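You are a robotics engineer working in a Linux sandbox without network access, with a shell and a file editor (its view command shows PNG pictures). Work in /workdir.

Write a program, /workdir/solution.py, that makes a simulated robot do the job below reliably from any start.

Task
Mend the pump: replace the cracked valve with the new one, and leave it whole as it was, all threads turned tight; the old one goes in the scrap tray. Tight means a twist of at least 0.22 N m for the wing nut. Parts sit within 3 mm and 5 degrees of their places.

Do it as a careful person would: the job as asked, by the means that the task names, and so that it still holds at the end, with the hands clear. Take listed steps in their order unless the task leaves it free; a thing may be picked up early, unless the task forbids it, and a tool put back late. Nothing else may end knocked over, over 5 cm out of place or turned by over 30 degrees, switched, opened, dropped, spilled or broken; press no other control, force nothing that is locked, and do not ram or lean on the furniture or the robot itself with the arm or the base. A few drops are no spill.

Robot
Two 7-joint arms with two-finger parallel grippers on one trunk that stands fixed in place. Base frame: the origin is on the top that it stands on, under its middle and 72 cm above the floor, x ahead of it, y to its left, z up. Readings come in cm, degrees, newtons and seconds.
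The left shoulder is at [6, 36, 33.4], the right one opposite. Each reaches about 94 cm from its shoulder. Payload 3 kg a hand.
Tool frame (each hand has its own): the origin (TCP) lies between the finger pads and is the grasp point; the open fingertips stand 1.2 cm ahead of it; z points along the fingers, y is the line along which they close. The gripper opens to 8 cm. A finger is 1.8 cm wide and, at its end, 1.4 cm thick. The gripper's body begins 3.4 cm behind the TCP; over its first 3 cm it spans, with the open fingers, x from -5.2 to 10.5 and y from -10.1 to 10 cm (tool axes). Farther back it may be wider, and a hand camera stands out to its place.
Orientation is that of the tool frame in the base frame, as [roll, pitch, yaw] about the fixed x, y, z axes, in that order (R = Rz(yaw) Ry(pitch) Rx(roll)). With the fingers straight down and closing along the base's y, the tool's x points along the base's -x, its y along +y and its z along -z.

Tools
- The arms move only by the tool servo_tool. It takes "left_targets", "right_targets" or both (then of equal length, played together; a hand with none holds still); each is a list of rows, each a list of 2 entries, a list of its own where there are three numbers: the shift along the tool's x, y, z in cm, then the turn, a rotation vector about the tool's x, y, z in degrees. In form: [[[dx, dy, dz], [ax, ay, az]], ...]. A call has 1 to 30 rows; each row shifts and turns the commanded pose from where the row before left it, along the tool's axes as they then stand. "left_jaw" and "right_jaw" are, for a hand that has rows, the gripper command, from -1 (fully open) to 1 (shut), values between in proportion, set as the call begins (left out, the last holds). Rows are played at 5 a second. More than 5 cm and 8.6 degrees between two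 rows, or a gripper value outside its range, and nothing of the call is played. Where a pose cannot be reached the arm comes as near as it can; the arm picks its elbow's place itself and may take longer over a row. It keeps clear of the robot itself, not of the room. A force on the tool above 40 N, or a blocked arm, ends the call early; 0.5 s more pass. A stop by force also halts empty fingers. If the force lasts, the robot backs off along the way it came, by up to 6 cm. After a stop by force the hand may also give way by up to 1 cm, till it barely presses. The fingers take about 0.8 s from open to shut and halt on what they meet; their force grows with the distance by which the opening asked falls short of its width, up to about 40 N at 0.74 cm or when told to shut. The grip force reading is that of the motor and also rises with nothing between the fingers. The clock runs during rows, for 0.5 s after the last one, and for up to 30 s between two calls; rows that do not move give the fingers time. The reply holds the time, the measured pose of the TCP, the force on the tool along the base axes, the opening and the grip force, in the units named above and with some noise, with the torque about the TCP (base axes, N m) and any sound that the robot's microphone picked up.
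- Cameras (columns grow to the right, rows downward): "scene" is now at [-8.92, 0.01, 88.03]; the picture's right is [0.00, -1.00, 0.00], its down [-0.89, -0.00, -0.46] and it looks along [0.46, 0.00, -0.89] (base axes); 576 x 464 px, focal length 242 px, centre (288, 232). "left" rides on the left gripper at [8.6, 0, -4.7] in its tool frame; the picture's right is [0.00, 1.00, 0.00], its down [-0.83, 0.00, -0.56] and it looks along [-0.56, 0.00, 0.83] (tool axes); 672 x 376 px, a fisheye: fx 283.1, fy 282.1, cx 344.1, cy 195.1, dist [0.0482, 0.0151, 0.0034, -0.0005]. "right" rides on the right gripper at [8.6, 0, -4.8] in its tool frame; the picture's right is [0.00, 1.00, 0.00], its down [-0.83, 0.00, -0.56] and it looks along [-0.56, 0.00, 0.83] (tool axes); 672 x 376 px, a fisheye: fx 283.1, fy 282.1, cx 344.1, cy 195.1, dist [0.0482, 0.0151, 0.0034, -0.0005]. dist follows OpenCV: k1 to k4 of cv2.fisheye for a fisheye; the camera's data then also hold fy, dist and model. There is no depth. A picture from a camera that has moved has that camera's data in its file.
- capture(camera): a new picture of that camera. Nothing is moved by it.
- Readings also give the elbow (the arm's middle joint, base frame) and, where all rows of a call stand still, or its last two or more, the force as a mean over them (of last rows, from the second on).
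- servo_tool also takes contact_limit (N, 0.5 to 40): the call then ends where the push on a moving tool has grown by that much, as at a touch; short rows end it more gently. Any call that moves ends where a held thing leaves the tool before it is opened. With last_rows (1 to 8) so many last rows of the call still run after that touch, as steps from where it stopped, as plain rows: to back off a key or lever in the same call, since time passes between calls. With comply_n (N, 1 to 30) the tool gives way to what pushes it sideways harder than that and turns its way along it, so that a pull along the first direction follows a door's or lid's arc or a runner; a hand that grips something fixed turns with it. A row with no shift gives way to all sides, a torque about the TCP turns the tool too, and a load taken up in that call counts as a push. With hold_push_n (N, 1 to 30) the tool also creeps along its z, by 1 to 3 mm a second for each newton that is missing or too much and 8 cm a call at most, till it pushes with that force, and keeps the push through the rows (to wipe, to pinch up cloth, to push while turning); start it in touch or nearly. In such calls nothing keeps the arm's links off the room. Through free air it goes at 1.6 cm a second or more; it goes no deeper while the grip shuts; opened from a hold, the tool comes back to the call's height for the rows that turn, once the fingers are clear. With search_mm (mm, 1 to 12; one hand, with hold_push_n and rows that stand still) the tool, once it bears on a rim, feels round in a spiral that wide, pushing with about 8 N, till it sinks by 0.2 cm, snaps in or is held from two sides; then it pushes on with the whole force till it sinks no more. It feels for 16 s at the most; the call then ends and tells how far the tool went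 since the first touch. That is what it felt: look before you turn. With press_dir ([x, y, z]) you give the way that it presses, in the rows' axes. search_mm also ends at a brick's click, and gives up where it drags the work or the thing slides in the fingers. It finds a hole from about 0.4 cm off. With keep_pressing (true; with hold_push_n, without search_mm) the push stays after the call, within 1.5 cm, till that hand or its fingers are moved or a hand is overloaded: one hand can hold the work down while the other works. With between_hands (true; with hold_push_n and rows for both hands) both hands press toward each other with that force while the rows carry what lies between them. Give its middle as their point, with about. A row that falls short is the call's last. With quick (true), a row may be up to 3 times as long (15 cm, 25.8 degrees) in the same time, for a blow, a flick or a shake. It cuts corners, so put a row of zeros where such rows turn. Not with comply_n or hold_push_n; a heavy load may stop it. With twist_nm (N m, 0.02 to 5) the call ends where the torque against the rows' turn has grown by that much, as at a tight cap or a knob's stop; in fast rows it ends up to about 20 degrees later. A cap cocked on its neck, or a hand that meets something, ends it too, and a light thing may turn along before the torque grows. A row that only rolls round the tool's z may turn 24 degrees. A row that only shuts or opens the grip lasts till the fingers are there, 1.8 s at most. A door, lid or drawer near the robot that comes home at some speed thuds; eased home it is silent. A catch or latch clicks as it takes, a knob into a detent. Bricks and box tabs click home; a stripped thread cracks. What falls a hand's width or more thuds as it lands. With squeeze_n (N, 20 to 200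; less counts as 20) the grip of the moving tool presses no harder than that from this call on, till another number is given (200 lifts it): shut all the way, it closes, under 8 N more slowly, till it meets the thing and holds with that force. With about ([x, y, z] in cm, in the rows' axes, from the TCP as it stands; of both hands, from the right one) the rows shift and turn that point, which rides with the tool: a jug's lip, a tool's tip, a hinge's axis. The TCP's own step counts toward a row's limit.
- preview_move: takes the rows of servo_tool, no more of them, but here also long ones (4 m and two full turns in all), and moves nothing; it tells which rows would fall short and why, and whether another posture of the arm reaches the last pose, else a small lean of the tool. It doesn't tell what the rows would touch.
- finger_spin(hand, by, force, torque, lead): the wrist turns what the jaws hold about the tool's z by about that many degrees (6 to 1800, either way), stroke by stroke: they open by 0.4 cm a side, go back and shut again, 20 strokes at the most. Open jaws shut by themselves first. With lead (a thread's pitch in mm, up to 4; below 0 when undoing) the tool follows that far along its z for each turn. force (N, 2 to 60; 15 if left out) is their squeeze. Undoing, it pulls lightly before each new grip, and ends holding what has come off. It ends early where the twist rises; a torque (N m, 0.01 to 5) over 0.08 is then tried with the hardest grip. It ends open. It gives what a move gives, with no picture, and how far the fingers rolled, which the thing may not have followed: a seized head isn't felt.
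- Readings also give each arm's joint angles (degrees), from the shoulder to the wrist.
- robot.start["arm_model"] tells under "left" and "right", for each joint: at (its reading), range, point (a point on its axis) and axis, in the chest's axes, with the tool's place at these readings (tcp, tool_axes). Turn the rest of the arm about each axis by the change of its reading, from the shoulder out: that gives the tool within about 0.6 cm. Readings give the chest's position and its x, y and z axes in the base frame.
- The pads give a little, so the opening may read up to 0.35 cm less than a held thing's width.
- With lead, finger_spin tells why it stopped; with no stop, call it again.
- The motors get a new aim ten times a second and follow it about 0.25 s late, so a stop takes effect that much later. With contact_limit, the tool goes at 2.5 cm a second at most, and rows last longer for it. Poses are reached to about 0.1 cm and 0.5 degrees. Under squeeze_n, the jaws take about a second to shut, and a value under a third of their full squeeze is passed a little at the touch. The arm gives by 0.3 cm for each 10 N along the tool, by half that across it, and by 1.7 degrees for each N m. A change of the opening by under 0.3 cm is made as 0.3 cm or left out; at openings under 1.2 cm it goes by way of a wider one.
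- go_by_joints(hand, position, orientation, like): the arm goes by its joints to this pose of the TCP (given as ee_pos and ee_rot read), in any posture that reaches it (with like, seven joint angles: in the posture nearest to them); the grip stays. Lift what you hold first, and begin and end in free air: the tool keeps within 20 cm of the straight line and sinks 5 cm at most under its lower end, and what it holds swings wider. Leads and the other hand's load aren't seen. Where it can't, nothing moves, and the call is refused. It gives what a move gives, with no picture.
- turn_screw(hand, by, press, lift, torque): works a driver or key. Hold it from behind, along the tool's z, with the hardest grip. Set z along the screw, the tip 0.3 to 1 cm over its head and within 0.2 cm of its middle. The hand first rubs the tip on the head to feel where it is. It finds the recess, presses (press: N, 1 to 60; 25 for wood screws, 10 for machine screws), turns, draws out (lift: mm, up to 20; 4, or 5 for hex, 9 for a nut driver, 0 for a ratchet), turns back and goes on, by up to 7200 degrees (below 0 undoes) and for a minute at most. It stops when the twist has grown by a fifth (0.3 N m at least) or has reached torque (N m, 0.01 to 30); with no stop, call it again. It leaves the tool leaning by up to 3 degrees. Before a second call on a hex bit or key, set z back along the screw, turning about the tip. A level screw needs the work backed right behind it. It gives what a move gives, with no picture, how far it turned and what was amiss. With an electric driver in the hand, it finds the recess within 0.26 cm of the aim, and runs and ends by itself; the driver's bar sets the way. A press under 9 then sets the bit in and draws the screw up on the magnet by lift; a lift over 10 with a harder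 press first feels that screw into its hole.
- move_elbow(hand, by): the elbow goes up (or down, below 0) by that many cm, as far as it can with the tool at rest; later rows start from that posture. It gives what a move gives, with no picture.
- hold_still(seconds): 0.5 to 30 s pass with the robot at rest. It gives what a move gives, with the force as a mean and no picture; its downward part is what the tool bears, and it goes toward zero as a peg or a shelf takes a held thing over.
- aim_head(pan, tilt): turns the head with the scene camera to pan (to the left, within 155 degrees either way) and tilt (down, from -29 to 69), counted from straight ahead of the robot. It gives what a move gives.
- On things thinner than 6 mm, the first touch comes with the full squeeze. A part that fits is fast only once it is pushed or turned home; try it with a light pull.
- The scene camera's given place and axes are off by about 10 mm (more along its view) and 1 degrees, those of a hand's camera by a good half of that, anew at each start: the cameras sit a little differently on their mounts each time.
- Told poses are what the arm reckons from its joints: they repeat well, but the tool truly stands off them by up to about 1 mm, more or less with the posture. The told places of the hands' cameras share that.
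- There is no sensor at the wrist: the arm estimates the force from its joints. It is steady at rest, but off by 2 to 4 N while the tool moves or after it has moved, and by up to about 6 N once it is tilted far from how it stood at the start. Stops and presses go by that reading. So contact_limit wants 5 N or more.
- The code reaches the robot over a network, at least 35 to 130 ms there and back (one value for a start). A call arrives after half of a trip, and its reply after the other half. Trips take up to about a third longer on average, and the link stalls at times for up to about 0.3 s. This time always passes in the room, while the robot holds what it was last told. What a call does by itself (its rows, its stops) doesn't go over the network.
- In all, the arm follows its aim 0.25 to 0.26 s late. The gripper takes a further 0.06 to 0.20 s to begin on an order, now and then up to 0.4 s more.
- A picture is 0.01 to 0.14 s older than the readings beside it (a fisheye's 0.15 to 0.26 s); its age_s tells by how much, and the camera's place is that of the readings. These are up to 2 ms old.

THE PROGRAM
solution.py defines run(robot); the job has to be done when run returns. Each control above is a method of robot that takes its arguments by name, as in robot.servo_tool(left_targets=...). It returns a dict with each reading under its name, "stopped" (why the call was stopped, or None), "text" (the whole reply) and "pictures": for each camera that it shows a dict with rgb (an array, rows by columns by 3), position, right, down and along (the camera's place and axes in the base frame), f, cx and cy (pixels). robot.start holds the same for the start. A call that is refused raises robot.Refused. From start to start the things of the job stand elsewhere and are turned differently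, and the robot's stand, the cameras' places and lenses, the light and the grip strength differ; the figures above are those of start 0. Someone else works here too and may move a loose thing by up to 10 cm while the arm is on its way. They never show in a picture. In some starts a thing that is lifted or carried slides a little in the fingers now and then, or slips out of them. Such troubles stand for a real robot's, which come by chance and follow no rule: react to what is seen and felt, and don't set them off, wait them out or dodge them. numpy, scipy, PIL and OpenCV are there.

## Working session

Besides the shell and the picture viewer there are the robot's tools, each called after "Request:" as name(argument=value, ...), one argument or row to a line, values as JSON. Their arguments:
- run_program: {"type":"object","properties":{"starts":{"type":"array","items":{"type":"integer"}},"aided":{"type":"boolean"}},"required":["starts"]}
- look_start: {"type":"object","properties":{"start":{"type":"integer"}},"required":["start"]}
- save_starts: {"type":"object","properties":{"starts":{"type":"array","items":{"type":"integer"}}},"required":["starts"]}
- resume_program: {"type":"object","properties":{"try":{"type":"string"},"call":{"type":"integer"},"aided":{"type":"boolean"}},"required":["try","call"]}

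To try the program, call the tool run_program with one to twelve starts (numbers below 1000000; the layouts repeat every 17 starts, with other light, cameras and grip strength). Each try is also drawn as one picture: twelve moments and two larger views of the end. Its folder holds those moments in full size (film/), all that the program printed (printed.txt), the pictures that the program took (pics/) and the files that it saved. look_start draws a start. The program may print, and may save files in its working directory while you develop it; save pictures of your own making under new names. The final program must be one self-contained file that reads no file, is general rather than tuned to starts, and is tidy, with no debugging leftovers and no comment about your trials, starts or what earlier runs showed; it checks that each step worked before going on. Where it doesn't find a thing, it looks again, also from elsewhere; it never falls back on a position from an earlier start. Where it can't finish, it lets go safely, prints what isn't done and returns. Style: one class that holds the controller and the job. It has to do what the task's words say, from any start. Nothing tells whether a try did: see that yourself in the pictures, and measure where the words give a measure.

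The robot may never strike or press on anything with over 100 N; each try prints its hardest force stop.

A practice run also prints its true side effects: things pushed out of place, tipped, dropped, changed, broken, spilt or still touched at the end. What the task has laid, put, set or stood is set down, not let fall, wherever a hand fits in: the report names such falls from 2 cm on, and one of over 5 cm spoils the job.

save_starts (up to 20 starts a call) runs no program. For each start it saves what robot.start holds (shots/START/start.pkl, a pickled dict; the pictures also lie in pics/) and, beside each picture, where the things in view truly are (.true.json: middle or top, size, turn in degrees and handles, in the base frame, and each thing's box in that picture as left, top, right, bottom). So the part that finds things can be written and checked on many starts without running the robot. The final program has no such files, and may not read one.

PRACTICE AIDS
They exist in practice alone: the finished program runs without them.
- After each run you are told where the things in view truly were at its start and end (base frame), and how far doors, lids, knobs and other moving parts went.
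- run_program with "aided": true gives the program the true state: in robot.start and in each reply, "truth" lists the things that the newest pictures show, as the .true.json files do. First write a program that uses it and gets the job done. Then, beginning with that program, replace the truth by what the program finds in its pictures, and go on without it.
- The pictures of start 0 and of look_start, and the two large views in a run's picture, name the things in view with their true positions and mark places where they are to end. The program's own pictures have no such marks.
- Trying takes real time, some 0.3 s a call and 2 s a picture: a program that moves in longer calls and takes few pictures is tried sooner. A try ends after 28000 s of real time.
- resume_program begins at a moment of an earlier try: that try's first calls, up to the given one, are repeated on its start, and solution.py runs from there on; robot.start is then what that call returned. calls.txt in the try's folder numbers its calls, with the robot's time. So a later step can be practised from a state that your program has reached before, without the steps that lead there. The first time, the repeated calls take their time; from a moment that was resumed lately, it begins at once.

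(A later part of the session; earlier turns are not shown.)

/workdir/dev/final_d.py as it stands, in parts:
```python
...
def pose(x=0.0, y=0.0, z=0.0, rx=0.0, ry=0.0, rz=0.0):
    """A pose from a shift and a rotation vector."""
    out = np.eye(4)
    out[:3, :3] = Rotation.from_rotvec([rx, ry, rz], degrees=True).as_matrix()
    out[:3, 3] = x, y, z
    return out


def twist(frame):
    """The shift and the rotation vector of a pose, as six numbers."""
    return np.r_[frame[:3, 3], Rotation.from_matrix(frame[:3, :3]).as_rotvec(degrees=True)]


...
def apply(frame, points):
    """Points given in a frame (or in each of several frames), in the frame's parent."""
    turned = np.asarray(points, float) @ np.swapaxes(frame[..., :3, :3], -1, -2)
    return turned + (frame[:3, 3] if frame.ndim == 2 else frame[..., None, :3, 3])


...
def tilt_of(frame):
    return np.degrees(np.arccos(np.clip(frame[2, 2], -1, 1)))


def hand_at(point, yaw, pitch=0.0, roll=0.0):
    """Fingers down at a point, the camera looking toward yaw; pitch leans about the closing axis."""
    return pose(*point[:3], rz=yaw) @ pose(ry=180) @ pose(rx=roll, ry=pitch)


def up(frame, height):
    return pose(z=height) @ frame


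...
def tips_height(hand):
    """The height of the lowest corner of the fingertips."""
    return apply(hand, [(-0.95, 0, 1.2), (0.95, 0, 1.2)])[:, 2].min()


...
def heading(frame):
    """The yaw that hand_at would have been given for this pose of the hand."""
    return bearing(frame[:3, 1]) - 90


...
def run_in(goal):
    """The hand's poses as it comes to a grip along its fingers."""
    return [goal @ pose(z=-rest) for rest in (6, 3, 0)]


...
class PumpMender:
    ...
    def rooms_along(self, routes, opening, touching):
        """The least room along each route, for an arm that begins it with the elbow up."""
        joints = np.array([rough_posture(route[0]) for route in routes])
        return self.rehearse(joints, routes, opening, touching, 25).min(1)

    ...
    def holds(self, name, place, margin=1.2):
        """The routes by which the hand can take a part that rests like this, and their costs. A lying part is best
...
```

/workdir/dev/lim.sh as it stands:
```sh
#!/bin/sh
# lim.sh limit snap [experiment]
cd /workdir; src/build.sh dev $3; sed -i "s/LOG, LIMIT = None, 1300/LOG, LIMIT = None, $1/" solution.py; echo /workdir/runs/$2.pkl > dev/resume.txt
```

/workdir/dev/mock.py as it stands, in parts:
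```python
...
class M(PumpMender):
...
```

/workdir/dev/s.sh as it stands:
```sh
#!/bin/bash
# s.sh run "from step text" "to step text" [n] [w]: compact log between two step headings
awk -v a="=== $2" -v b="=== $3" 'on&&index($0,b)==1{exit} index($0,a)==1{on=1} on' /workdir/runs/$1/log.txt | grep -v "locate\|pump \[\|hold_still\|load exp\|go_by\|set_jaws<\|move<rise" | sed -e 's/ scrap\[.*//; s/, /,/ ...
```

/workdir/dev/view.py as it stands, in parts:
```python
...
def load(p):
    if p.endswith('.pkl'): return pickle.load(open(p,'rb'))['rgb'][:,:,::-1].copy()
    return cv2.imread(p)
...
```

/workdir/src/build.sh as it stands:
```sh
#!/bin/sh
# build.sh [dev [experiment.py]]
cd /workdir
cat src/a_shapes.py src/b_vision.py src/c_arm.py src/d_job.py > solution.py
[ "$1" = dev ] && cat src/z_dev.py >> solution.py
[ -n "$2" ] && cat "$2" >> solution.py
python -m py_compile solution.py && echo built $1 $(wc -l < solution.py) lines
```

Request:
run_program(
  starts=[205,206,207,209,210,211,212,213,214,219,220,221],
)

```text
start 205: the program ran to its end; ended at 676 s after 464 calls; force stops 0; side effects: none; picture: runs/057_start205/film.png
truly, at the start (base frame, cm): new valve middle [17.4, -2.5, 1.1], turned 149.0 degrees; pump barrel middle [8.9, 15.0, 12.6], turned -90.0 degrees; pump plunger middle [12.0, 15.0, 17.9], turned -90.0 degrees; wing nut middle [12.0, 21.4, 20.1], turned -90.0 degrees; wing nut middle [12.0, 8.6, 20.1], turned -90.0 degrees; scrap top [4.0, -21.0, 0.4], turned 0.0 degrees; leaflet middle [35.8, 34.5, 13.3], turned -77.0 degrees
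truly, at the end (base frame, cm): new valve middle [12.0, 15.0, 6.1], turned -91.0 degrees; pump barrel middle [8.9, 15.0, 12.7], turned -91.0 degrees; pump plunger middle [12.0, 14.9, 18.0], turned -91.0 degrees; wing nut middle [12.0, 21.4, 20.1], turned 138.0 degrees; wing nut middle [12.0, 8.6, 20.1], turned 67.0 degrees; cracked valve middle [4.2, -21.1, 1.5], turned -151.0 degrees; scrap top [4.0, -21.0, 0.4], turned 0.0 degrees
Trying to put in the new valve: the new valve slipped out of the fingers
The pump is mended.

start 206: the program ran to its end; ended at 684 s after 464 calls; force stops 0; side effects: none; picture: runs/057_start206/film.png
truly, at the start (base frame, cm): new valve middle [19.5, -6.9, 1.1], turned -126.0 degrees; pump barrel middle [8.9, 15.0, 12.6], turned -90.0 degrees; pump plunger middle [12.0, 15.0, 17.9], turned -90.0 degrees; wing nut middle [12.0, 21.4, 20.1], turned -90.0 degrees; wing nut middle [12.0, 8.6, 20.1], turned -90.0 degrees; scrap top [4.0, -21.0, 0.4], turned 0.0 degrees; leaflet middle [31.5, 41.5, 13.3], turned -75.0 degrees
truly, at the end (base frame, cm): new valve middle [12.0, 15.0, 6.1], turned -90.0 degrees; pump barrel middle [9.0, 14.9, 12.7], turned -90.0 degrees; pump plunger middle [12.0, 14.9, 17.9], turned -90.0 degrees; wing nut middle [12.0, 21.4, 20.1], turned 131.0 degrees; wing nut middle [12.0, 8.6, 20.1], turned 63.0 degrees; cracked valve middle [4.0, -20.7, 1.5], turned -139.0 degrees; scrap top [4.0, -21.0, 0.4], turned 0.0 degrees
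The pump is mended.

start 207: the program ran to its end; ended at 627 s after 428 calls; force stops 0; side effects: none; picture: runs/057_start207/film.png
truly, at the start (base frame, cm): new valve middle [20.4, -6.6, 1.1], turned -96.0 degrees; pump barrel middle [8.9, 15.0, 12.6], turned -90.0 degrees; pump plunger middle [12.0, 15.0, 17.9], turned -90.0 degrees; wing nut middle [12.0, 21.4, 20.1], turned -90.0 degrees; wing nut middle [12.0, 8.6, 20.1], turned -90.0 degrees; scrap top [4.0, -21.0, 0.4], turned 0.0 degrees; leaflet middle [36.1, 37.8, 13.3], turned -93.0 degrees
truly, at the end (base frame, cm): new valve middle [12.0, 15.0, 6.1], turned -90.0 degrees; pump barrel middle [9.0, 15.0, 12.7], turned -90.0 degrees; pump plunger middle [12.1, 15.0, 18.0], turned -91.0 degrees; wing nut middle [12.0, 21.4, 20.1], turned 120.0 degrees; wing nut middle [12.0, 8.6, 20.1], turned 84.0 degrees; cracked valve middle [4.3, -20.7, 1.5], turned -130.0 degrees; scrap top [4.0, -21.0, 0.4], turned 0.0 degrees
The pump is mended.

start 209: the program ran to its end; ended at 662 s after 465 calls; force stops 0; side effects: none; picture: runs/057_start209/film.png
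truly, at the start (base frame, cm): new valve middle [24.9, -10.3, 1.1], turned 20.0 degrees; pump barrel middle [8.9, 15.0, 12.6], turned -90.0 degrees; pump plunger middle [12.0, 15.0, 17.9], turned -90.0 degrees; wing nut middle [12.0, 21.4, 20.1], turned -90.0 degrees; wing nut middle [12.0, 8.6, 20.1], turned -90.0 degrees; scrap top [4.0, -21.0, 0.4], turned 0.0 degrees; leaflet middle [36.5, 44.6, 13.3], turned -90.0 degrees
truly, at the end (base frame, cm): new valve middle [12.0, 15.0, 6.1], turned -91.0 degrees; pump barrel middle [8.9, 15.1, 12.7], turned -91.0 degrees; pump plunger middle [11.9, 15.0, 18.0], turned -91.0 degrees; wing nut middle [12.0, 21.4, 20.1], turned 132.0 degrees; wing nut middle [12.0, 8.6, 20.1], turned 63.0 degrees; cracked valve middle [4.1, -20.7, 1.5], turned -133.0 degrees; scrap top [4.0, -21.0, 0.4], turned 0.0 degrees
The pump is mended.

start 210: the program ran to its end; ended at 724 s after 505 calls; force stops 0; side effects: none; picture: runs/057_start210/film.png
truly, at the start (base frame, cm): new valve middle [19.5, -2.3, 1.1], turned -11.0 degrees; pump barrel middle [8.9, 15.0, 12.6], turned -90.0 degrees; pump plunger middle [12.0, 15.0, 17.9], turned -90.0 degrees; wing nut middle [12.0, 21.4, 20.1], turned -90.0 degrees; wing nut middle [12.0, 8.6, 20.1], turned -90.0 degrees; scrap top [4.0, -21.0, 0.4], turned 0.0 degrees; leaflet middle [29.4, 45.8, 13.3], turned -90.0 degrees
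truly, at the end (base frame, cm): new valve middle [12.1, 15.1, 6.1], turned -90.0 degrees; pump barrel middle [8.9, 15.0, 12.7], turned -91.0 degrees; pump plunger middle [12.0, 15.0, 17.9], turned -91.0 degrees; wing nut middle [12.0, 21.4, 20.1], turned 128.0 degrees; wing nut middle [12.0, 8.6, 20.1], turned 67.0 degrees; cracked valve middle [4.3, -20.7, 1.5], turned -133.0 degrees; scrap top [4.0, -21.0, 0.4], turned 0.0 degrees
The pump is mended.

start 211: the program ran to its end; ended at 650 s after 459 calls; force stops 0; side effects: none; picture: runs/057_start211/film.png
truly, at the start (base frame, cm): new valve middle [23.5, 7.5, 1.1], turned 129.0 degrees; pump barrel middle [8.9, 15.0, 12.6], turned -90.0 degrees; pump plunger middle [12.0, 15.0, 17.9], turned -90.0 degrees; wing nut middle [12.0, 21.4, 20.1], turned -90.0 degrees; wing nut middle [12.0, 8.6, 20.1], turned -90.0 degrees; scrap top [18.8, -12.4, 0.4], turned -47.0 degrees; leaflet middle [31.0, 51.7, 13.3], turned -89.0 degrees
truly, at the end (base frame, cm): new valve middle [12.0, 14.9, 6.1], turned -90.0 degrees; pump barrel middle [8.9, 15.0, 12.7], turned -91.0 degrees; pump plunger middle [12.0, 15.0, 18.0], turned -90.0 degrees; wing nut middle [12.0, 21.4, 20.1], turned 136.0 degrees; wing nut middle [12.0, 8.6, 20.1], turned 61.0 degrees; cracked valve middle [18.7, -12.1, 1.5], turned -132.0 degrees; scrap top [18.8, -12.4, 0.4], turned -47.0 degrees
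The pump is mended.

start 212: the program ran to its end; ended at 726 s after 472 calls; force stops 0; side effects: none; picture: runs/057_start212/film.png
truly, at the start (base frame, cm): new valve middle [17.4, -10.6, 1.1], turned -123.0 degrees; pump barrel middle [8.9, 15.0, 12.6], turned -90.0 degrees; pump plunger middle [12.0, 15.0, 17.9], turned -90.0 degrees; wing nut middle [12.0, 21.4, 20.1], turned -90.0 degrees; wing nut middle [12.0, 8.6, 20.1], turned -90.0 degrees; scrap top [4.0, -21.0, 0.4], turned 0.0 degrees; leaflet middle [36.1, 48.4, 13.3], turned -93.0 degrees
truly, at the end (base frame, cm): pump barrel middle [9.0, 15.0, 12.7], turned -91.0 degrees; pump plunger middle [12.1, 15.0, 18.0], turned -91.0 degrees; wing nut middle [12.0, 21.4, 20.1], turned 124.0 degrees; wing nut middle [12.0, 8.6, 20.1], turned 82.0 degrees; cracked valve middle [3.8, -21.1, 1.5], turned -152.0 degrees; scrap top [4.0, -21.0, 0.4], turned 0.0 degrees
The pump is mended.

start 213: the program ran to its end; ended at 680 s after 457 calls; force stops 0; side effects: none; picture: runs/057_start213/film.png
truly, at the start (base frame, cm): new valve middle [22.7, 7.4, 1.1], turned -102.0 degrees; pump barrel middle [8.9, 15.0, 12.6], turned -90.0 degrees; pump plunger middle [12.0, 15.0, 17.9], turned -90.0 degrees; wing nut middle [12.0, 21.4, 20.1], turned -90.0 degrees; wing nut middle [12.0, 8.6, 20.1], turned -90.0 degrees; scrap top [4.0, -21.0, 0.4], turned 0.0 degrees; leaflet middle [30.5, 47.0, 13.3], turned -102.0 degrees
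truly, at the end (base frame, cm): new valve middle [11.9, 15.1, 6.1], turned -92.0 degrees; pump barrel middle [8.9, 15.0, 12.7], turned -90.0 degrees; pump plunger middle [12.0, 14.9, 18.0], turned -91.0 degrees; wing nut middle [12.0, 21.4, 20.1], turned 139.0 degrees; wing nut middle [12.0, 8.6, 20.1], turned 71.0 degrees; cracked valve middle [3.5, -21.3, 1.5], turned -153.0 degrees; scrap top [4.0, -21.0, 0.4], turned 0.0 degrees
The pump is mended.

start 214: the program ran to its end; ended at 659 s after 463 calls; force stops 0; side effects: none; picture: runs/057_start214/film.png
truly, at the start (base frame, cm): new valve middle [16.0, -5.0, 1.1], turned 63.0 degrees; pump barrel middle [8.9, 15.0, 12.6], turned -90.0 degrees; pump plunger middle [12.0, 15.0, 17.9], turned -90.0 degrees; wing nut middle [12.0, 21.4, 20.1], turned -90.0 degrees; wing nut middle [12.0, 8.6, 20.1], turned -90.0 degrees; scrap top [4.0, -21.0, 0.4], turned 0.0 degrees; leaflet middle [36.2, 51.4, 13.3], turned -78.0 degrees
truly, at the end (base frame, cm): new valve middle [11.9, 15.0, 6.1], turned -91.0 degrees; pump barrel middle [9.0, 14.9, 12.7], turned -90.0 degrees; pump plunger middle [12.2, 14.9, 18.0], turned -90.0 degrees; wing nut middle [12.0, 21.4, 20.1], turned 119.0 degrees; wing nut middle [12.0, 8.6, 20.1], turned 97.0 degrees; cracked valve middle [3.4, -20.7, 1.5], turned -136.0 degrees; scrap top [4.0, -21.0, 0.4], turned 0.0 degrees
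The pump is mended.

start 219: the program ran to its end; ended at 653 s after 448 calls; force stops 0; side effects: none; picture: runs/057_start219/film.png
truly, at the start (base frame, cm): new valve middle [20.2, -2.4, 1.1], turned -176.0 degrees; pump barrel middle [13.9, 20.0, 12.6], turned -90.0 degrees; pump plunger middle [17.0, 20.0, 17.9], turned -90.0 degrees; wing nut middle [17.0, 26.4, 20.1], turned -90.0 degrees; wing nut middle [17.0, 13.6, 20.1], turned -90.0 degrees; scrap top [9.0, -16.0, 0.4], turned 0.0 degrees; leaflet middle [43.9, 37.1, 13.3], turned -71.0 degrees
truly, at the end (base frame, cm): new valve middle [17.0, 20.0, 6.1], turned -90.0 degrees; pump barrel middle [14.0, 20.1, 12.7], turned -90.0 degrees; pump plunger middle [17.1, 20.0, 18.0], turned -91.0 degrees; wing nut middle [17.0, 26.4, 20.1], turned 144.0 degrees; wing nut middle [17.0, 13.6, 20.1], turned -100.0 degrees; cracked valve middle [9.3, -16.4, 1.5], turned -141.0 degrees; scrap top [9.0, -16.0, 0.4], turned 0.0 degrees
The pump is mended.

start 220: the program ran to its end; ended at 1002 s after 617 calls; force stops 0; side effects: none; picture: runs/057_start220/film.png
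truly, at the start (base frame, cm): new valve middle [16.7, -3.5, 1.1], turned -153.0 degrees; pump barrel middle [8.9, 15.0, 12.6], turned -90.0 degrees; pump plunger middle [12.0, 15.0, 17.9], turned -90.0 degrees; wing nut middle [12.0, 21.4, 20.1], turned -90.0 degrees; wing nut middle [12.0, 8.6, 20.1], turned -90.0 degrees; scrap top [4.0, -21.0, 0.4], turned 0.0 degrees; leaflet middle [32.0, 42.5, 13.3], turned -89.0 degrees
truly, at the end (base frame, cm): new valve middle [12.1, 15.0, 6.1], turned -90.0 degrees; pump barrel middle [9.0, 15.1, 12.7], turned -90.0 degrees; pump plunger middle [12.1, 15.0, 18.0], turned -91.0 degrees; wing nut middle [12.0, 8.6, 20.1], turned 176.0 degrees; wing nut middle [12.0, 21.4, 20.1], turned 136.0 degrees; cracked valve middle [4.4, -20.7, 1.5], turned -130.0 degrees; scrap top [4.0, -21.0, 0.4], turned 0.0 degrees
Trying to put in the barrel: the barrel slipped out of the fingers
Trying to put in the barrel: something is in the way of the barrel
Trying to put in the barrel: something is in the way of the barrel
Trying to put in the barrel: the barrel slipped out of the fingers
The pump is mended.

start 221: the program ran to its end; ended at 700 s after 492 calls; force stops 0; side effects: none; picture: runs/057_start221/film.png
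truly, at the start (base frame, cm): new valve middle [11.8, -11.1, 1.1], turned -87.0 degrees; pump barrel middle [13.9, 10.0, 12.6], turned -90.0 degrees; pump plunger middle [17.0, 10.0, 17.9], turned -90.0 degrees; wing nut middle [17.0, 16.4, 20.1], turned -90.0 degrees; wing nut middle [17.0, 3.6, 20.1], turned -90.0 degrees; scrap top [21.5, -23.0, 0.4], turned -92.0 degrees; leaflet middle [47.8, 32.5, 13.3], turned -83.0 degrees
truly, at the end (base frame, cm): new valve middle [17.0, 9.9, 6.1], turned -90.0 degrees; pump barrel middle [14.0, 10.1, 12.7], turned -90.0 degrees; pump plunger middle [17.0, 10.0, 18.0], turned -90.0 degrees; wing nut middle [17.0, 16.4, 20.1], turned 53.0 degrees; wing nut middle [17.0, 3.6, 20.1], turned 78.0 degrees; cracked valve middle [21.5, -22.1, 1.5], turned 162.0 degrees; scrap top [21.5, -23.0, 0.4], turned -92.0 degrees
The pump is mended.
```

View /workdir/runs/057_start220/film.png

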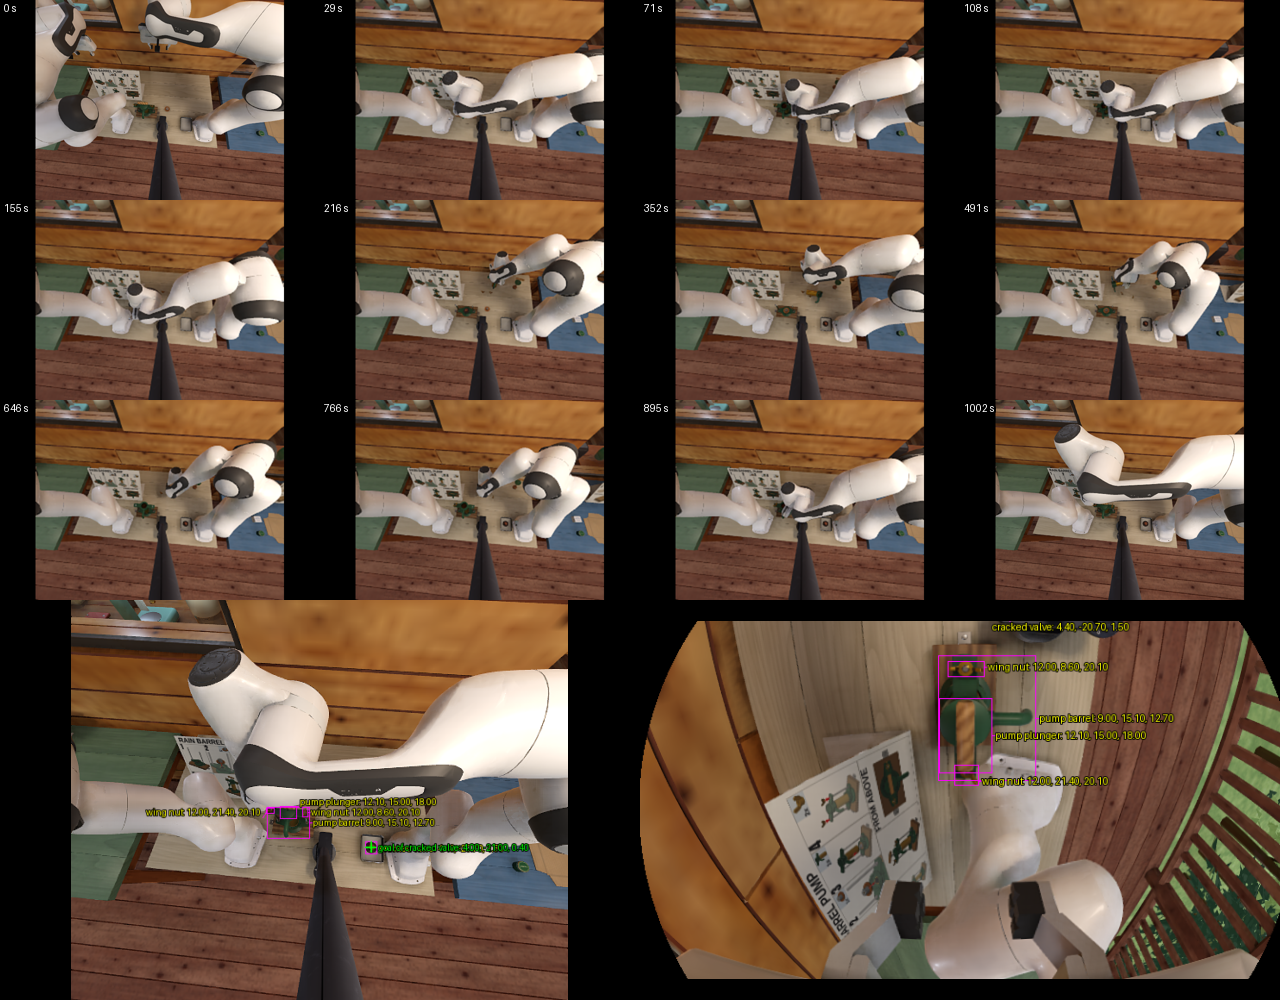

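```bash
cd /workdir; ls runs/057_start220; ls runs/057_start220/pics | wc -l; cat dev/sheet.py; head -5 runs/057_start220/calls.txt | cut -c1-200; ls runs/057_start212/pics | grep png | tr '\n' ' '
```

```text
calls.txt
film
film.png
pics
printed.txt
solution.py
172
import sys,glob,os
from PIL import Image,ImageDraw
run=sys.argv[1]; lo,hi=int(sys.argv[2]),int(sys.argv[3]); step=int(sys.argv[4]) if len(sys.argv)>4 else 1
fs=sorted((int(os.path.basename(f).split('_')[0]),f) for f in glob.glob(f'runs/{run}/pics/*_*.png') if 'left' not in f)
fs=[x for x in fs if lo<=x[0]<=hi][::step][:30]; cols=5 if len(fs)>16 else 4 if len(fs)>9 else 3; w=1500//cols; h=w*376//672
W=Image.new('RGB',(w*cols,h*((len(fs)+cols-1)//cols)))
for i,(n,f) in enumerate(fs):
    m=Image.open(f).resize((w,h)); ImageDraw.Draw(m).text((3,3),str(n),fill='yellow'); W.paste(m,(w*(i%cols),h*(i//cols)))
W.save('dev/v.png'); print([n for n,_ in fs])
1 0.2 s capture
2 2.9 s go_by_joints
3 6.1 s go_by_joints
4 6.3 s preview_move
5 9.4 s servo_tool
000_left.png 000_right.png 000_scene.png 001_scene.png 010_right.png 016_right.png 022_right.png 028_right.png 041_right.png 048_right.png 056_right.png 078_right.png 084_right.png 096_right.png 103_right.png 109_right.png 129_right.png 134_right.png 145_right.png 152_right.png 158_right.png 169_right.png 176_right.png 181_right.png 194_right.png 196_right.png 202_right.png 208_right.png 219_right.png 225_right.png 232_right.png 242_right.png 246_right.png 250_right.png 254_right.png 260_right.png 269_right.png 274_right.png 278_right.png 282_right.png 288_right.png 293_right.png 304_right.png 307_right.png 311_right.png 315_right.png 320_right.png 338_right.png 343_right.png 353_right.png 358_right.png 363_right.png 367_right.png 372_right.png 391_right.png 396_right.png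 421_right.png 426_right.png 440_right.png 445_right.png 460_right.png 465_right.png 484_right.png 491_right.png 504_right.png 507_right.png 513_right.png 517_right.png 521_right.png 
```

```bash
cd /workdir; python dev/sheet.py 057_start220 240 440; cp dev/v.png dev/v220.png; python dev/sheet.py 057_start212 265 325
```

```text
[245, 254, 260, 266, 281, 287, 301, 306, 326, 331, 351, 357, 367, 373, 383, 390, 397, 411, 414, 423, 427, 432, 438]
[269, 274, 278, 282, 288, 293, 304, 307, 311, 315, 320]
```

View /workdir/dev/v220.png

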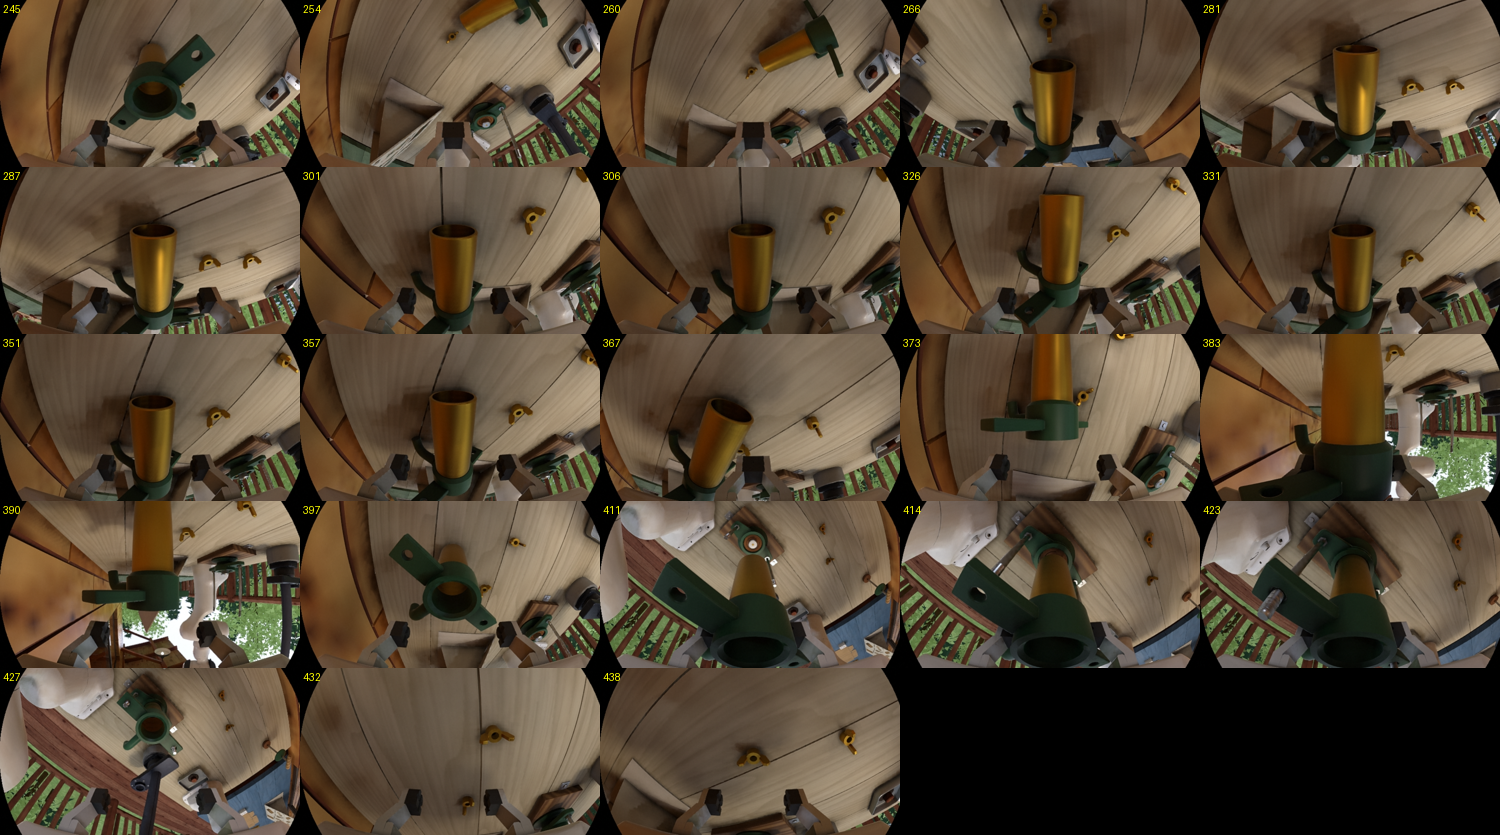

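View /workdir/dev/v.png

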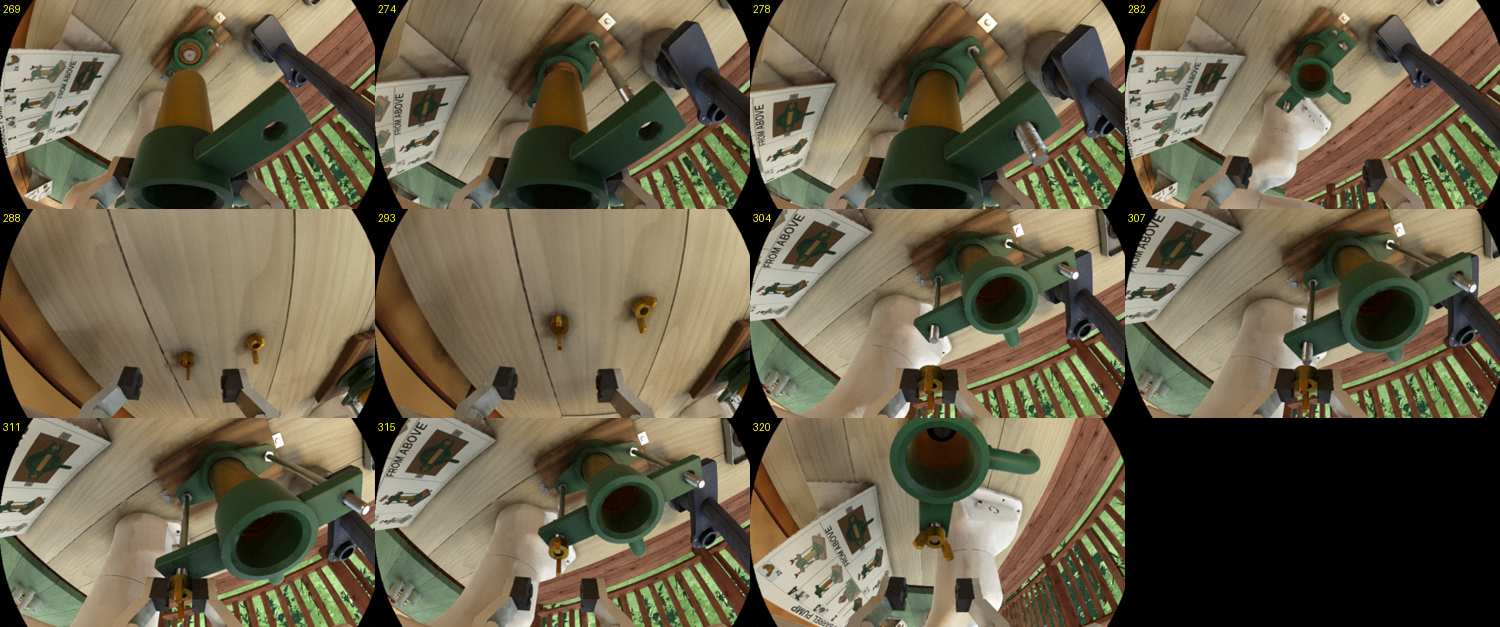

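```bash
cd /workdir; dev/lim.sh 900 none
```

```text
built dev 1738 lines
```

Request:
run_program(
  starts=[220],
  aided=true,
)

```text
start 220: the program ran to its end; ended at 905 s after 434 calls; force stops 0; side effects: none; picture: runs/058_start220/film.png
truly, at the start (base frame, cm): new valve middle [16.7, -3.5, 1.1], turned -153.0 degrees; pump barrel middle [8.9, 15.0, 12.6], turned -90.0 degrees; pump plunger middle [12.0, 15.0, 17.9], turned -90.0 degrees; wing nut middle [12.0, 21.4, 20.1], turned -90.0 degrees; wing nut middle [12.0, 8.6, 20.1], turned -90.0 degrees; scrap top [4.0, -21.0, 0.4], turned 0.0 degrees; leaflet middle [32.0, 42.5, 13.3], turned -89.0 degrees
truly, at the end (base frame, cm): new valve middle [12.1, 15.0, 6.1], turned -89.0 degrees; pump barrel middle [9.0, 15.0, 12.7], turned -91.0 degrees; pump plunger middle [42.0, -30.0, 8.1], turned -100.0 degrees; wing nut middle [21.0, 23.2, 0.8], turned -46.0 degrees; wing nut middle [34.1, 2.0, 1.2], turned 99.0 degrees; cracked valve middle [4.4, -20.4, 1.5], turned -138.0 degrees; scrap top [4.0, -21.0, 0.4], turned 0.0 degrees; leaflet middle [32.0, 42.5, 13.3], turned -89.0 degrees
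Trying to take out the near nut: the near nut slipped out of the fingers
Trying to put in the far nut: the far nut slipped out of the fingers
Trying to put in the far nut: the hand cannot get at the far nut
Trying to put in the far nut: the hand cannot get at the far nut
Trying to put in the far nut: the hand cannot get at the far nut
Trying to put in the far nut: the hand cannot get at the far nut
Trying to put in the far nut: the hand cannot get at the far nut
CRASH KeyError('out of time')
```

```bash
cd /workdir; cp dev/final_d.py solution.py; K=nut dev/s.sh 058_start220 "put in the far nut" "zzz" 70 150
```

```text
=== put in the far nut (snap_240) t=344.1 cpu=46
#242 349.0 pick 15 {jaw-0.38} p[34.1,-5.89,7.55] r[179.9,0.2,-98.8] F[-0.3,0.1,-0.6] Tz0.02 w5.54 
 reach [33.91 -6.04 1.5 ] yaw 81 lean [ 0. -0.] room 2.2 of 236
 view_245 nut[33.9,-6.1,1.2]/81/0 nut[34.1,2.0,1.2]/99/0
 sight far nut [33.91 -6.03 0. ] yaw 80 tilt 0 
#246 351.4 move<settle<take 1 p[33.92,-6.06,7.5] r[-179.6,0.3,-99.7] F[-1.0,0.6,-0.7] Tz0.09 w5.54 
#247 352.3 move<take<pick 2 p[33.91,-6.0,4.49] r[-179.9,-0.4,-99.7] F[-0.8,-1.0,2.0] Tz0.14 w5.54 
#248 354.1 take<pick<bring 3 {lim12} p[33.85,-6.0,1.54] r[179.9,0.1,-99.7] F[-1.2,0.7,-0.2] Tz0.13 w5.54 
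#249 355.4 take<pick<bring 1 {jaw1.0} p[33.85,-5.99,1.55] r[179.9,0.1,-99.7] F[-1.2,0.7,-0.2] Tz0.13 w1.5 
#252 360.9 insert 15 p[15.23,19.42,23.28] r[179.7,0.4,-32.2] F[-2.5,1.0,1.4] Tz-0.08 w0.0 STOP stopped in row 13 : the held thing left the tool; 
!!! RuntimeError('the far nut slipped out of the fingers') ['bring:1577','insert:1410','approach:1718','approach:882','travel:725','play:716','call:69
#253 361.6 back_off<<module><_run_code 1 p[15.21,19.42,23.28] r[179.7,0.4,-32.3] F[-2.5,1.0,-0.2] Tz-0.09 w0.0 
=== put in the far nut (snap_255) t=363.8 cpu=48
 view_257 nut[21.0,23.2,0.8]/-46/90 nut[34.1,2.0,1.2]/99/0
 sight far nut [20.13 22.31 0.85] yaw 136 tilt 91 upset
 reach NONE of 192 best room -1.1
 view_259 nut[21.0,23.2,0.8]/-46/90 nut[34.1,2.0,1.2]/99/0
 sight far nut [20.11 22.34 0.85] yaw 135 tilt 90 upset
 reach NONE of 192 best room -1.1
 view_261 nut[21.0,23.2,0.8]/-46/90 nut[34.1,2.0,1.2]/99/0
 sight far nut [20.1 22.36 0.85] yaw 135 tilt 90 upset
#263 381.9 reach 23 {jaw1.0} p[35.96,-26.03,42.0] r[-179.8,0.1,-134.9] F[1.0,2.6,0.0] Tz0.08 w0.0 
 reach [ 36. -26. 42.] yaw 45 lean [0. 0.] room 4.0 of 16
 reach NONE of 192 best room -1.9
!!! RuntimeError('the hand cannot get at the far nut') ['bring:1575','pick:1279']
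#267 388.0 back_off<<module><_run_code 1 p[12.18,24.73,115.19] r[1.5,80.1,-59.7] F[-1.3,1.0,3.4] Tz-0.52 w8.0 left joints allow a turn about the tool'
=== put in the far nut (snap_277) t=398.1 cpu=59
 reach NONE of 192 best room -1.2
 view_281 nut[21.0,23.2,0.8]/-46/90 nut[34.1,2.0,1.2]/99/0
 sight far nut NONE upset
 sight far nut NONE upset
#283 418.1 outlooks 30 {jaw1.0} p[47.88,-3.14,54.65] r[157.2,27.2,-169.3] F[-1.8,-1.4,-0.3] Tz-0.03 w0.0 
#284 421.9 outlooks 16 {jaw1.0} p[13.43,19.08,22.01] r[179.9,0.4,-155.0] F[-2.3,1.9,-1.9] Tz0.15 w0.0 
 reach [12.86 18.95 22. ] yaw 25 lean [0. 0.] room 0.5 of 9
 view_290 nut[21.0,23.2,0.8]/-46/90 nut[34.1,2.0,1.2]/99/0
 sight far nut NONE upset
#292 460.1 outlooks 20 {jaw1.0} p[24.12,15.47,21.99] r[180.0,-0.1,-59.9] F[-1.4,1.3,-0.4] Tz0.17 w0.0 
 reach [24.12 15.44 22. ] yaw 120 lean [0. 0.] room 3.8 of 9
 view_295 nut[21.0,23.2,0.8]/-46/90 nut[34.1,2.0,1.2]/99/0
 sight far nut [20.17 22.35 0.84] yaw 136 tilt 91 upset
 reach NONE of 192 best room -1.1
 view_297 nut[21.0,23.2,0.8]/-46/90 nut[34.1,2.0,1.2]/99/0
 sight far nut [20.13 22.4 0.83] yaw 133 tilt 90 upset
#299 496.0 reach 18 {jaw1.0} p[35.99,-26.04,41.91] r[-179.9,0.3,-135.0] F[-3.0,1.9,0.3] Tz-0.03 w0.0 
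 reach [ 36. -26. 42.] yaw 45 lean [0. 0.] room 4.0 of 16
 reach NONE of 192 best room -1.8
!!! RuntimeError('the hand cannot get at the far nut') ['bring:1575','pick:1279']
#303 502.2 back_off<<module><_run_code 1 p[12.93,25.16,115.21] r[0.8,80.2,-56.5] F[-0.4,2.0,3.4] Tz-0.49 w8.0 left joints allow a turn about the tool'
=== put in the far nut (snap_313) t=512.4 cpu=124
 reach NONE of 192 best room -1.1
 view_317 nut[21.0,23.2,0.8]/-46/90 nut[34.1,2.0,1.2]/99/0
 sight far nut NONE upset
 sight far nut NONE upset
#319 532.6 outlooks 30 {jaw1.0} p[47.79,-3.16,54.58] r[157.2,27.1,-169.1] F[-2.5,0.7,0.5] Tz-0.18 w0.0 
#320 536.3 outlooks 16 {jaw1.0} p[13.05,18.92,21.88] r[179.9,0.3,-155.1] F[-1.2,-0.6,-0.4] Tz0.14 w0.0 
 reach [12.87 19.03 22. ] yaw 25 lean [0. 0.] room 0.5 of 9
 view_326 nut[21.0,23.2,0.8]/-46/90 nut[34.1,2.0,1.2]/99/0
 sight far nut NONE upset
#328 573.5 outlooks 20 {jaw1.0} p[24.09,15.54,22.04] r[-179.9,0.1,-59.9] F[0.5,1.2,-1.7] Tz0.13 w0.0 
 reach [24.11 15.46 22. ] yaw 120 lean [0. 0.] room 3.8 of 9
 view_331 nut[21.0,23.2,0.8]/-46/90 nut[34.1,2.0,1.2]/99/0
 sight far nut [20.13 22.36 0.84] yaw 134 tilt 91 upset
 reach NONE of 192 best room -1.1
 view_333 nut[21.0,23.2,0.8]/-46/90 nut[34.1,2.0,1.2]/99/0
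 sight far nut [20.12 22.39 0.84] yaw 133 tilt 90 upset
#335 608.2 reach 18 {jaw1.0} p[35.86,-26.01,42.12] r[-179.9,0.1,-135.2] F[0.8,0.4,-0.4] Tz-0.06 w0.0 
 reach [ 36. -26. 42.] yaw 45 lean [0. 0.] room 4.0 of 16
 reach NONE of 192 best room -1.7
!!! RuntimeError('the hand cannot get at the far nut') ['bring:1575','pick:1279']
#339 614.4 back_off<<module><_run_code 1 p[12.89,25.14,115.22] r[0.0,80.0,-57.3] F[-0.7,1.5,3.6] Tz-0.59 w8.0 left joints allow a turn about the tool'
```

View /workdir/runs/058_start220/film.png

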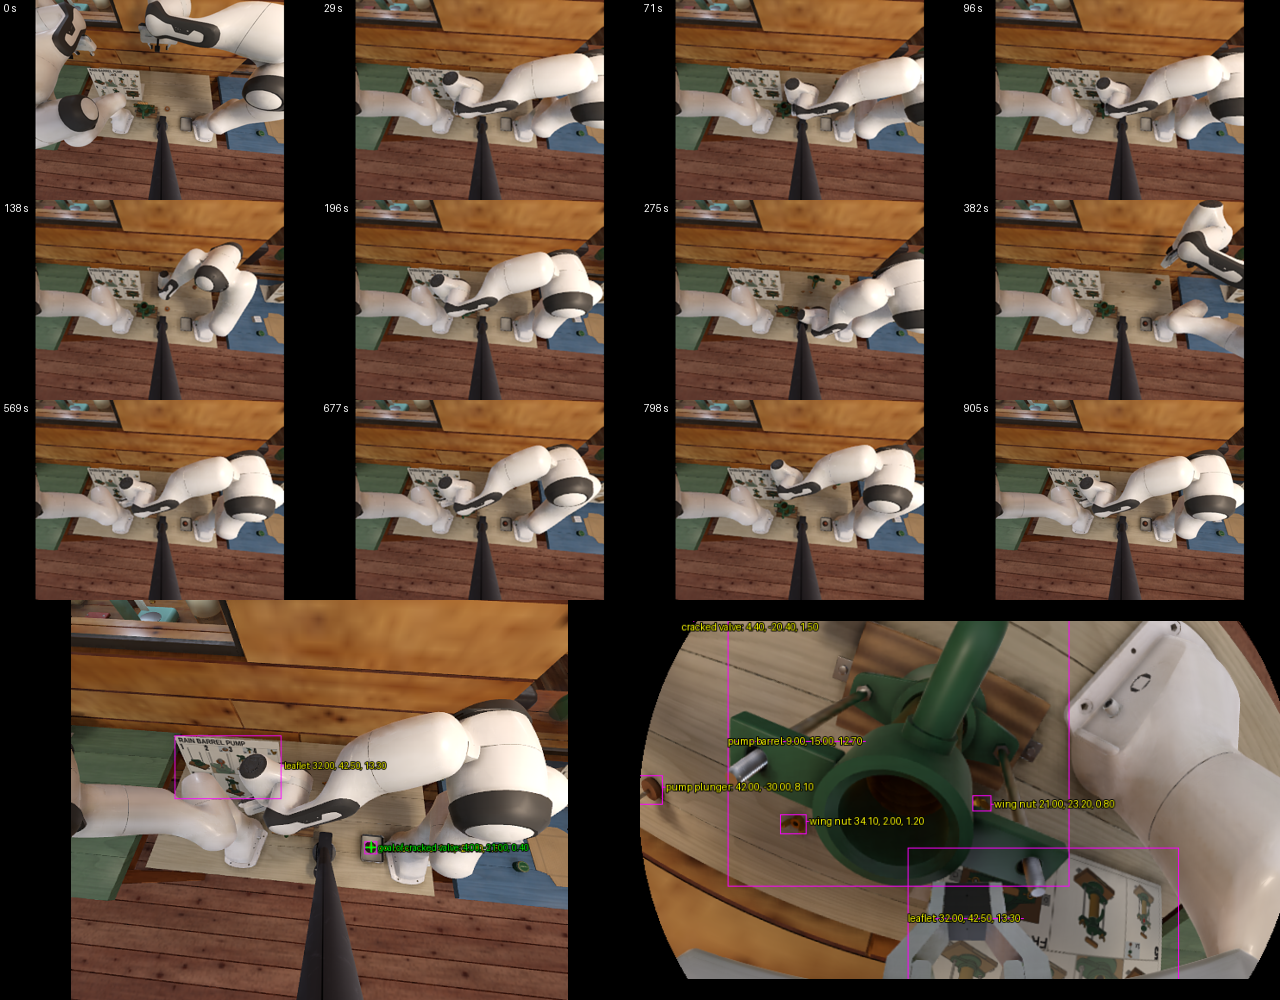

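```bash
cd /workdir; sed -n 31,75p dev/mock.py | cut -c1-220; sed -n 1,8p dev/mockfall.py | cut -c1-220; cat dev/sub.py
```

```text
        s.q[hand]=np.array(like); s.nj=getattr(s,'nj',0)+1; assert np.linalg.norm(sided(hand,link_frames(like)[8])[:3,3]-position)<.5
        s.t+=3; return s.out()
class M(PumpMender):
    def __init__(s,i):
        super().__init__(Robot(i)); s.d=things(i); s.i=i; s.log=[]; s.rng=np.random.default_rng(i); s.asides=0; s.high={}
    def look(s,camera='right'): return None
    def survey(s):
        d=s.d; s.place_pump(pose(*d['pump plunger']['centre'][:2],0,rz=90)); s.park_other_arm()
        for n in NUTS: s.places[n]=up(s.places[n],-.72)
        for yaw in (70,160,115):
            above=s.places['foot'][:3,3]
            s.reach([[hand_at(above+(0,0,34),yaw+turn)@pose(x=back)] for back in(4,8,12) for turn in(0,-15,15)],0.5*np.arange(9),8.0)
        s.places['leaflet']=pose(*d['leaflet']['centre'][:2],0,rz=d['leaflet']['yaw']+180); s.places['new valve']=pose(*d['new valve']['centre'][:2],rz=d['new valve']['yaw']+180); s.places['tray']=pose(*d['scrap']['top']
        s.bare=lattice((14,27,0),1)+(38,-17,0); s.wall=s.places['foot'][0,3]+45.5
    def sight_pump(s,v): pass
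    def sight_load(s,v): pass
    def sight_seat(s,name,v):
        if name in s.released: s.places[name]=s.released[name]
        return True
    def crank(s,hand,start,end,*a,**k):
        r=super().crank(hand,start,end,*a,**k); n=min(NUTS,key=lambda n:np.linalg.norm((s.seat(n)-hand)[:2,3]))
        s.places[n]=pose(*s.seat(n)[:2,3],19.62 if end>start else 18.9,rz=heading(hand)+360*end+np.sign(end-start)*(35+s.rng.uniform(-15,15))); return r
    def sight(s,name,*a):
        if name in s.released:
            T=s.released[name]; t=tilt_of(T); c=apply(T,s.skins[name].mean(0))*(1,1,0); ax=bearing(T[:3,2])+90
            if t<{'nut':38,'valve':75}.get(kind(name),8): s.places[name]=s.resting(name,pose(rz=bearing(T[:3,0])),c); s.upset.discard(name)
            elif t>170: s.places[name]=T
            else: r=min(LOOSE[kind(name)].rests,key=lambda r:abs(r[0]-t)+.01*abs(wrap(r[1]-np.degrees(np.arctan2(T[2,0],T[2,1]))))); s.places[name]=s.resting(name,pose(rz=ax)@pose(rx=r[0])@pose(rz=r[1]),c)
        return True
    def travel(s,poses,**k):
        if s.held: s.high.setdefault(s.held,[]).extend([f'{np.mean(poses,0)[2,3]:.0f}/{len(poses)}/x{np.max(poses,0)[0,3]:.0f}'] if len(poses)>5 and level_gap(poses[0],poses[-1])>8 else [])
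        super().travel(poses,**k)
    def hold(s,name,grip):
        s.tip_from=s.places[name]; super().hold(name,grip)
    def release(s):
        if 'tip' in [f.function for f in inspect.stack(0)[1:4]] and apart(s.tool,s.tip_from@s.grip)[1]>10:
            P=s.tip_from; s.tipped=True
            if tilt_of(P)>150: rim,ax,t=apply(P,(0,-3.08,14.5)),-P[:3,0],92
            else: ax=unit(np.cross(P[:3,2],(0,0,1))); rim,t=P[:3,3]+2.5*np.cross(P[:3,2],ax),tilt_of(P)
            s.grip=inv(pose(*rim,*t*ax)@pose(*-rim)@P)@s.tool
        return super().release()
    def take(s,name,goal,*a):
        s.robot.next_w=PARTS[name].width; g=super().take(name,goal,*a); s.robot.next_w=0; return g
    def put_aside(s):
        s.asides+=1; n=s.held; super().put_aside(); s.__dict__.setdefault('spots',{})[n]=','.join(f'{x:.0f}' for x in s.released[n][:2,3])
"""mockfall.py part n: planning of the recovery from random rests"""
import sys
exec(open('/workdir/dev/mock.py').read().split("def one(i)")[0])
ORDER=['plunger','near nut','far nut','barrel','old valve']
def one(a):
    name,k=a; rng=np.random.default_rng(k); m=M(k%17); m.survey(); m.log=[]
    for n in ORDER[:ORDER.index(name)+1] if name in ORDER else ORDER:
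        m.fitted.remove(n); m.places[n]=pose(*PARTS[n].aside,0)@pose(x=rng.choice((-4,0,7))*(n=='near nut'),y=-7*(n=='near nut'))
def sub(path, *pairs):
    s=open(path).read()
    for a,b in zip(pairs[::2],pairs[1::2]):
        assert s.count(a)==1,(s.count(a),a)
        s=s.replace(a,b)
    open(path,'w').write(s)
J='/workdir/src/d_job.py'; A='/workdir/src/a_shapes.py'; B='/workdir/src/b_vision.py'; C='/workdir/src/c_arm.py'; Z='/workdir/src/z_dev.py'
```

```bash
cd /workdir; cat > dev/t16.py <<'EOF'
exec(open('/workdir/dev/mock.py').read().split("if __name__")[0])
v=pickle.load(open('/workdir/runs/058_start220/view_259.pkl','rb'))
m=M(220%17); m.__dict__.update(v['state']); m.state['left_joint angles']=v['ql']; m.state['right_joint angles']=v['q']
name='far nut'; P=m.places[name]
print({k:twist(T).round(1).tolist() for k,T in m.places.items() if k in('leaflet','foot',name)})
routes,costs=m.holds(name,P)
for op in (5.5,3.2,0):
    r=m.rooms_along(routes,op,[name,'table']); i=np.argsort(-r)[:3]
    print(op,[(round(r[k],1),round(heading(routes[k][-1])),round(180-tilt_of(routes[k][-1]))) for k in i])
c=apply(P,(0,0,1.7))
ways=list(product(range(0,360,10),(-40,-25,-15,0,15,30,45,55,65),(-45,-30,-15,0,15,30,45)))
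R=[]
for w in ways:
    h=hand_at(c,*w)@pose(z=-.4); h=up(h,max(-tips_height(h),0)); R.append(run_in(h))
for op in (5.5,3.2,0):
    r=m.rooms_along(R,op,[name,'table']); i=np.argsort(-r)[:5]
    print(op,[(round(float(r[k]),1),ways[k]) for k in i])
EOF
OMP_NUM_THREADS=1 python dev/t16.py
```

```text
{'foot': [12.0, 15.0, -0.0, -0.0, -0.0, 89.5], 'leaflet': [31.8, 42.3, 0.0, 0.0, 0.0, 90.8], 'far nut': [20.1, 22.3, 0.9, 40.7, 102.2, 100.7]}
5.5 [(np.float64(-1.1), -164, 15), (np.float64(-1.2), -179, 15), (np.float64(-1.5), -149, 15)]
3.2 [(np.float64(-1.1), -164, 15), (np.float64(-1.2), -179, 15), (np.float64(-1.5), -149, 15)]
0 [(np.float64(-1.1), -164, 15), (np.float64(-1.2), -179, 15), (np.float64(-1.5), -149, 15)]
5.5 [(-0.7, (190, -15, 30)), (-0.9, (170, -25, 30)), (-1.0, (210, -15, -15)), (-1.1, (200, -15, -15)), (-1.1, (190, -15, -15))]
3.2 [(-0.7, (190, -15, 30)), (-0.9, (170, -25, 30)), (-1.0, (210, -15, -15)), (-1.1, (200, -15, -15)), (-1.1, (190, -15, -15))]
0 [(-0.7, (190, -15, 30)), (-0.9, (170, -25, 30)), (-1.0, (210, -15, -15)), (-1.1, (200, -15, -15)), (-1.1, (190, -15, -15))]
```

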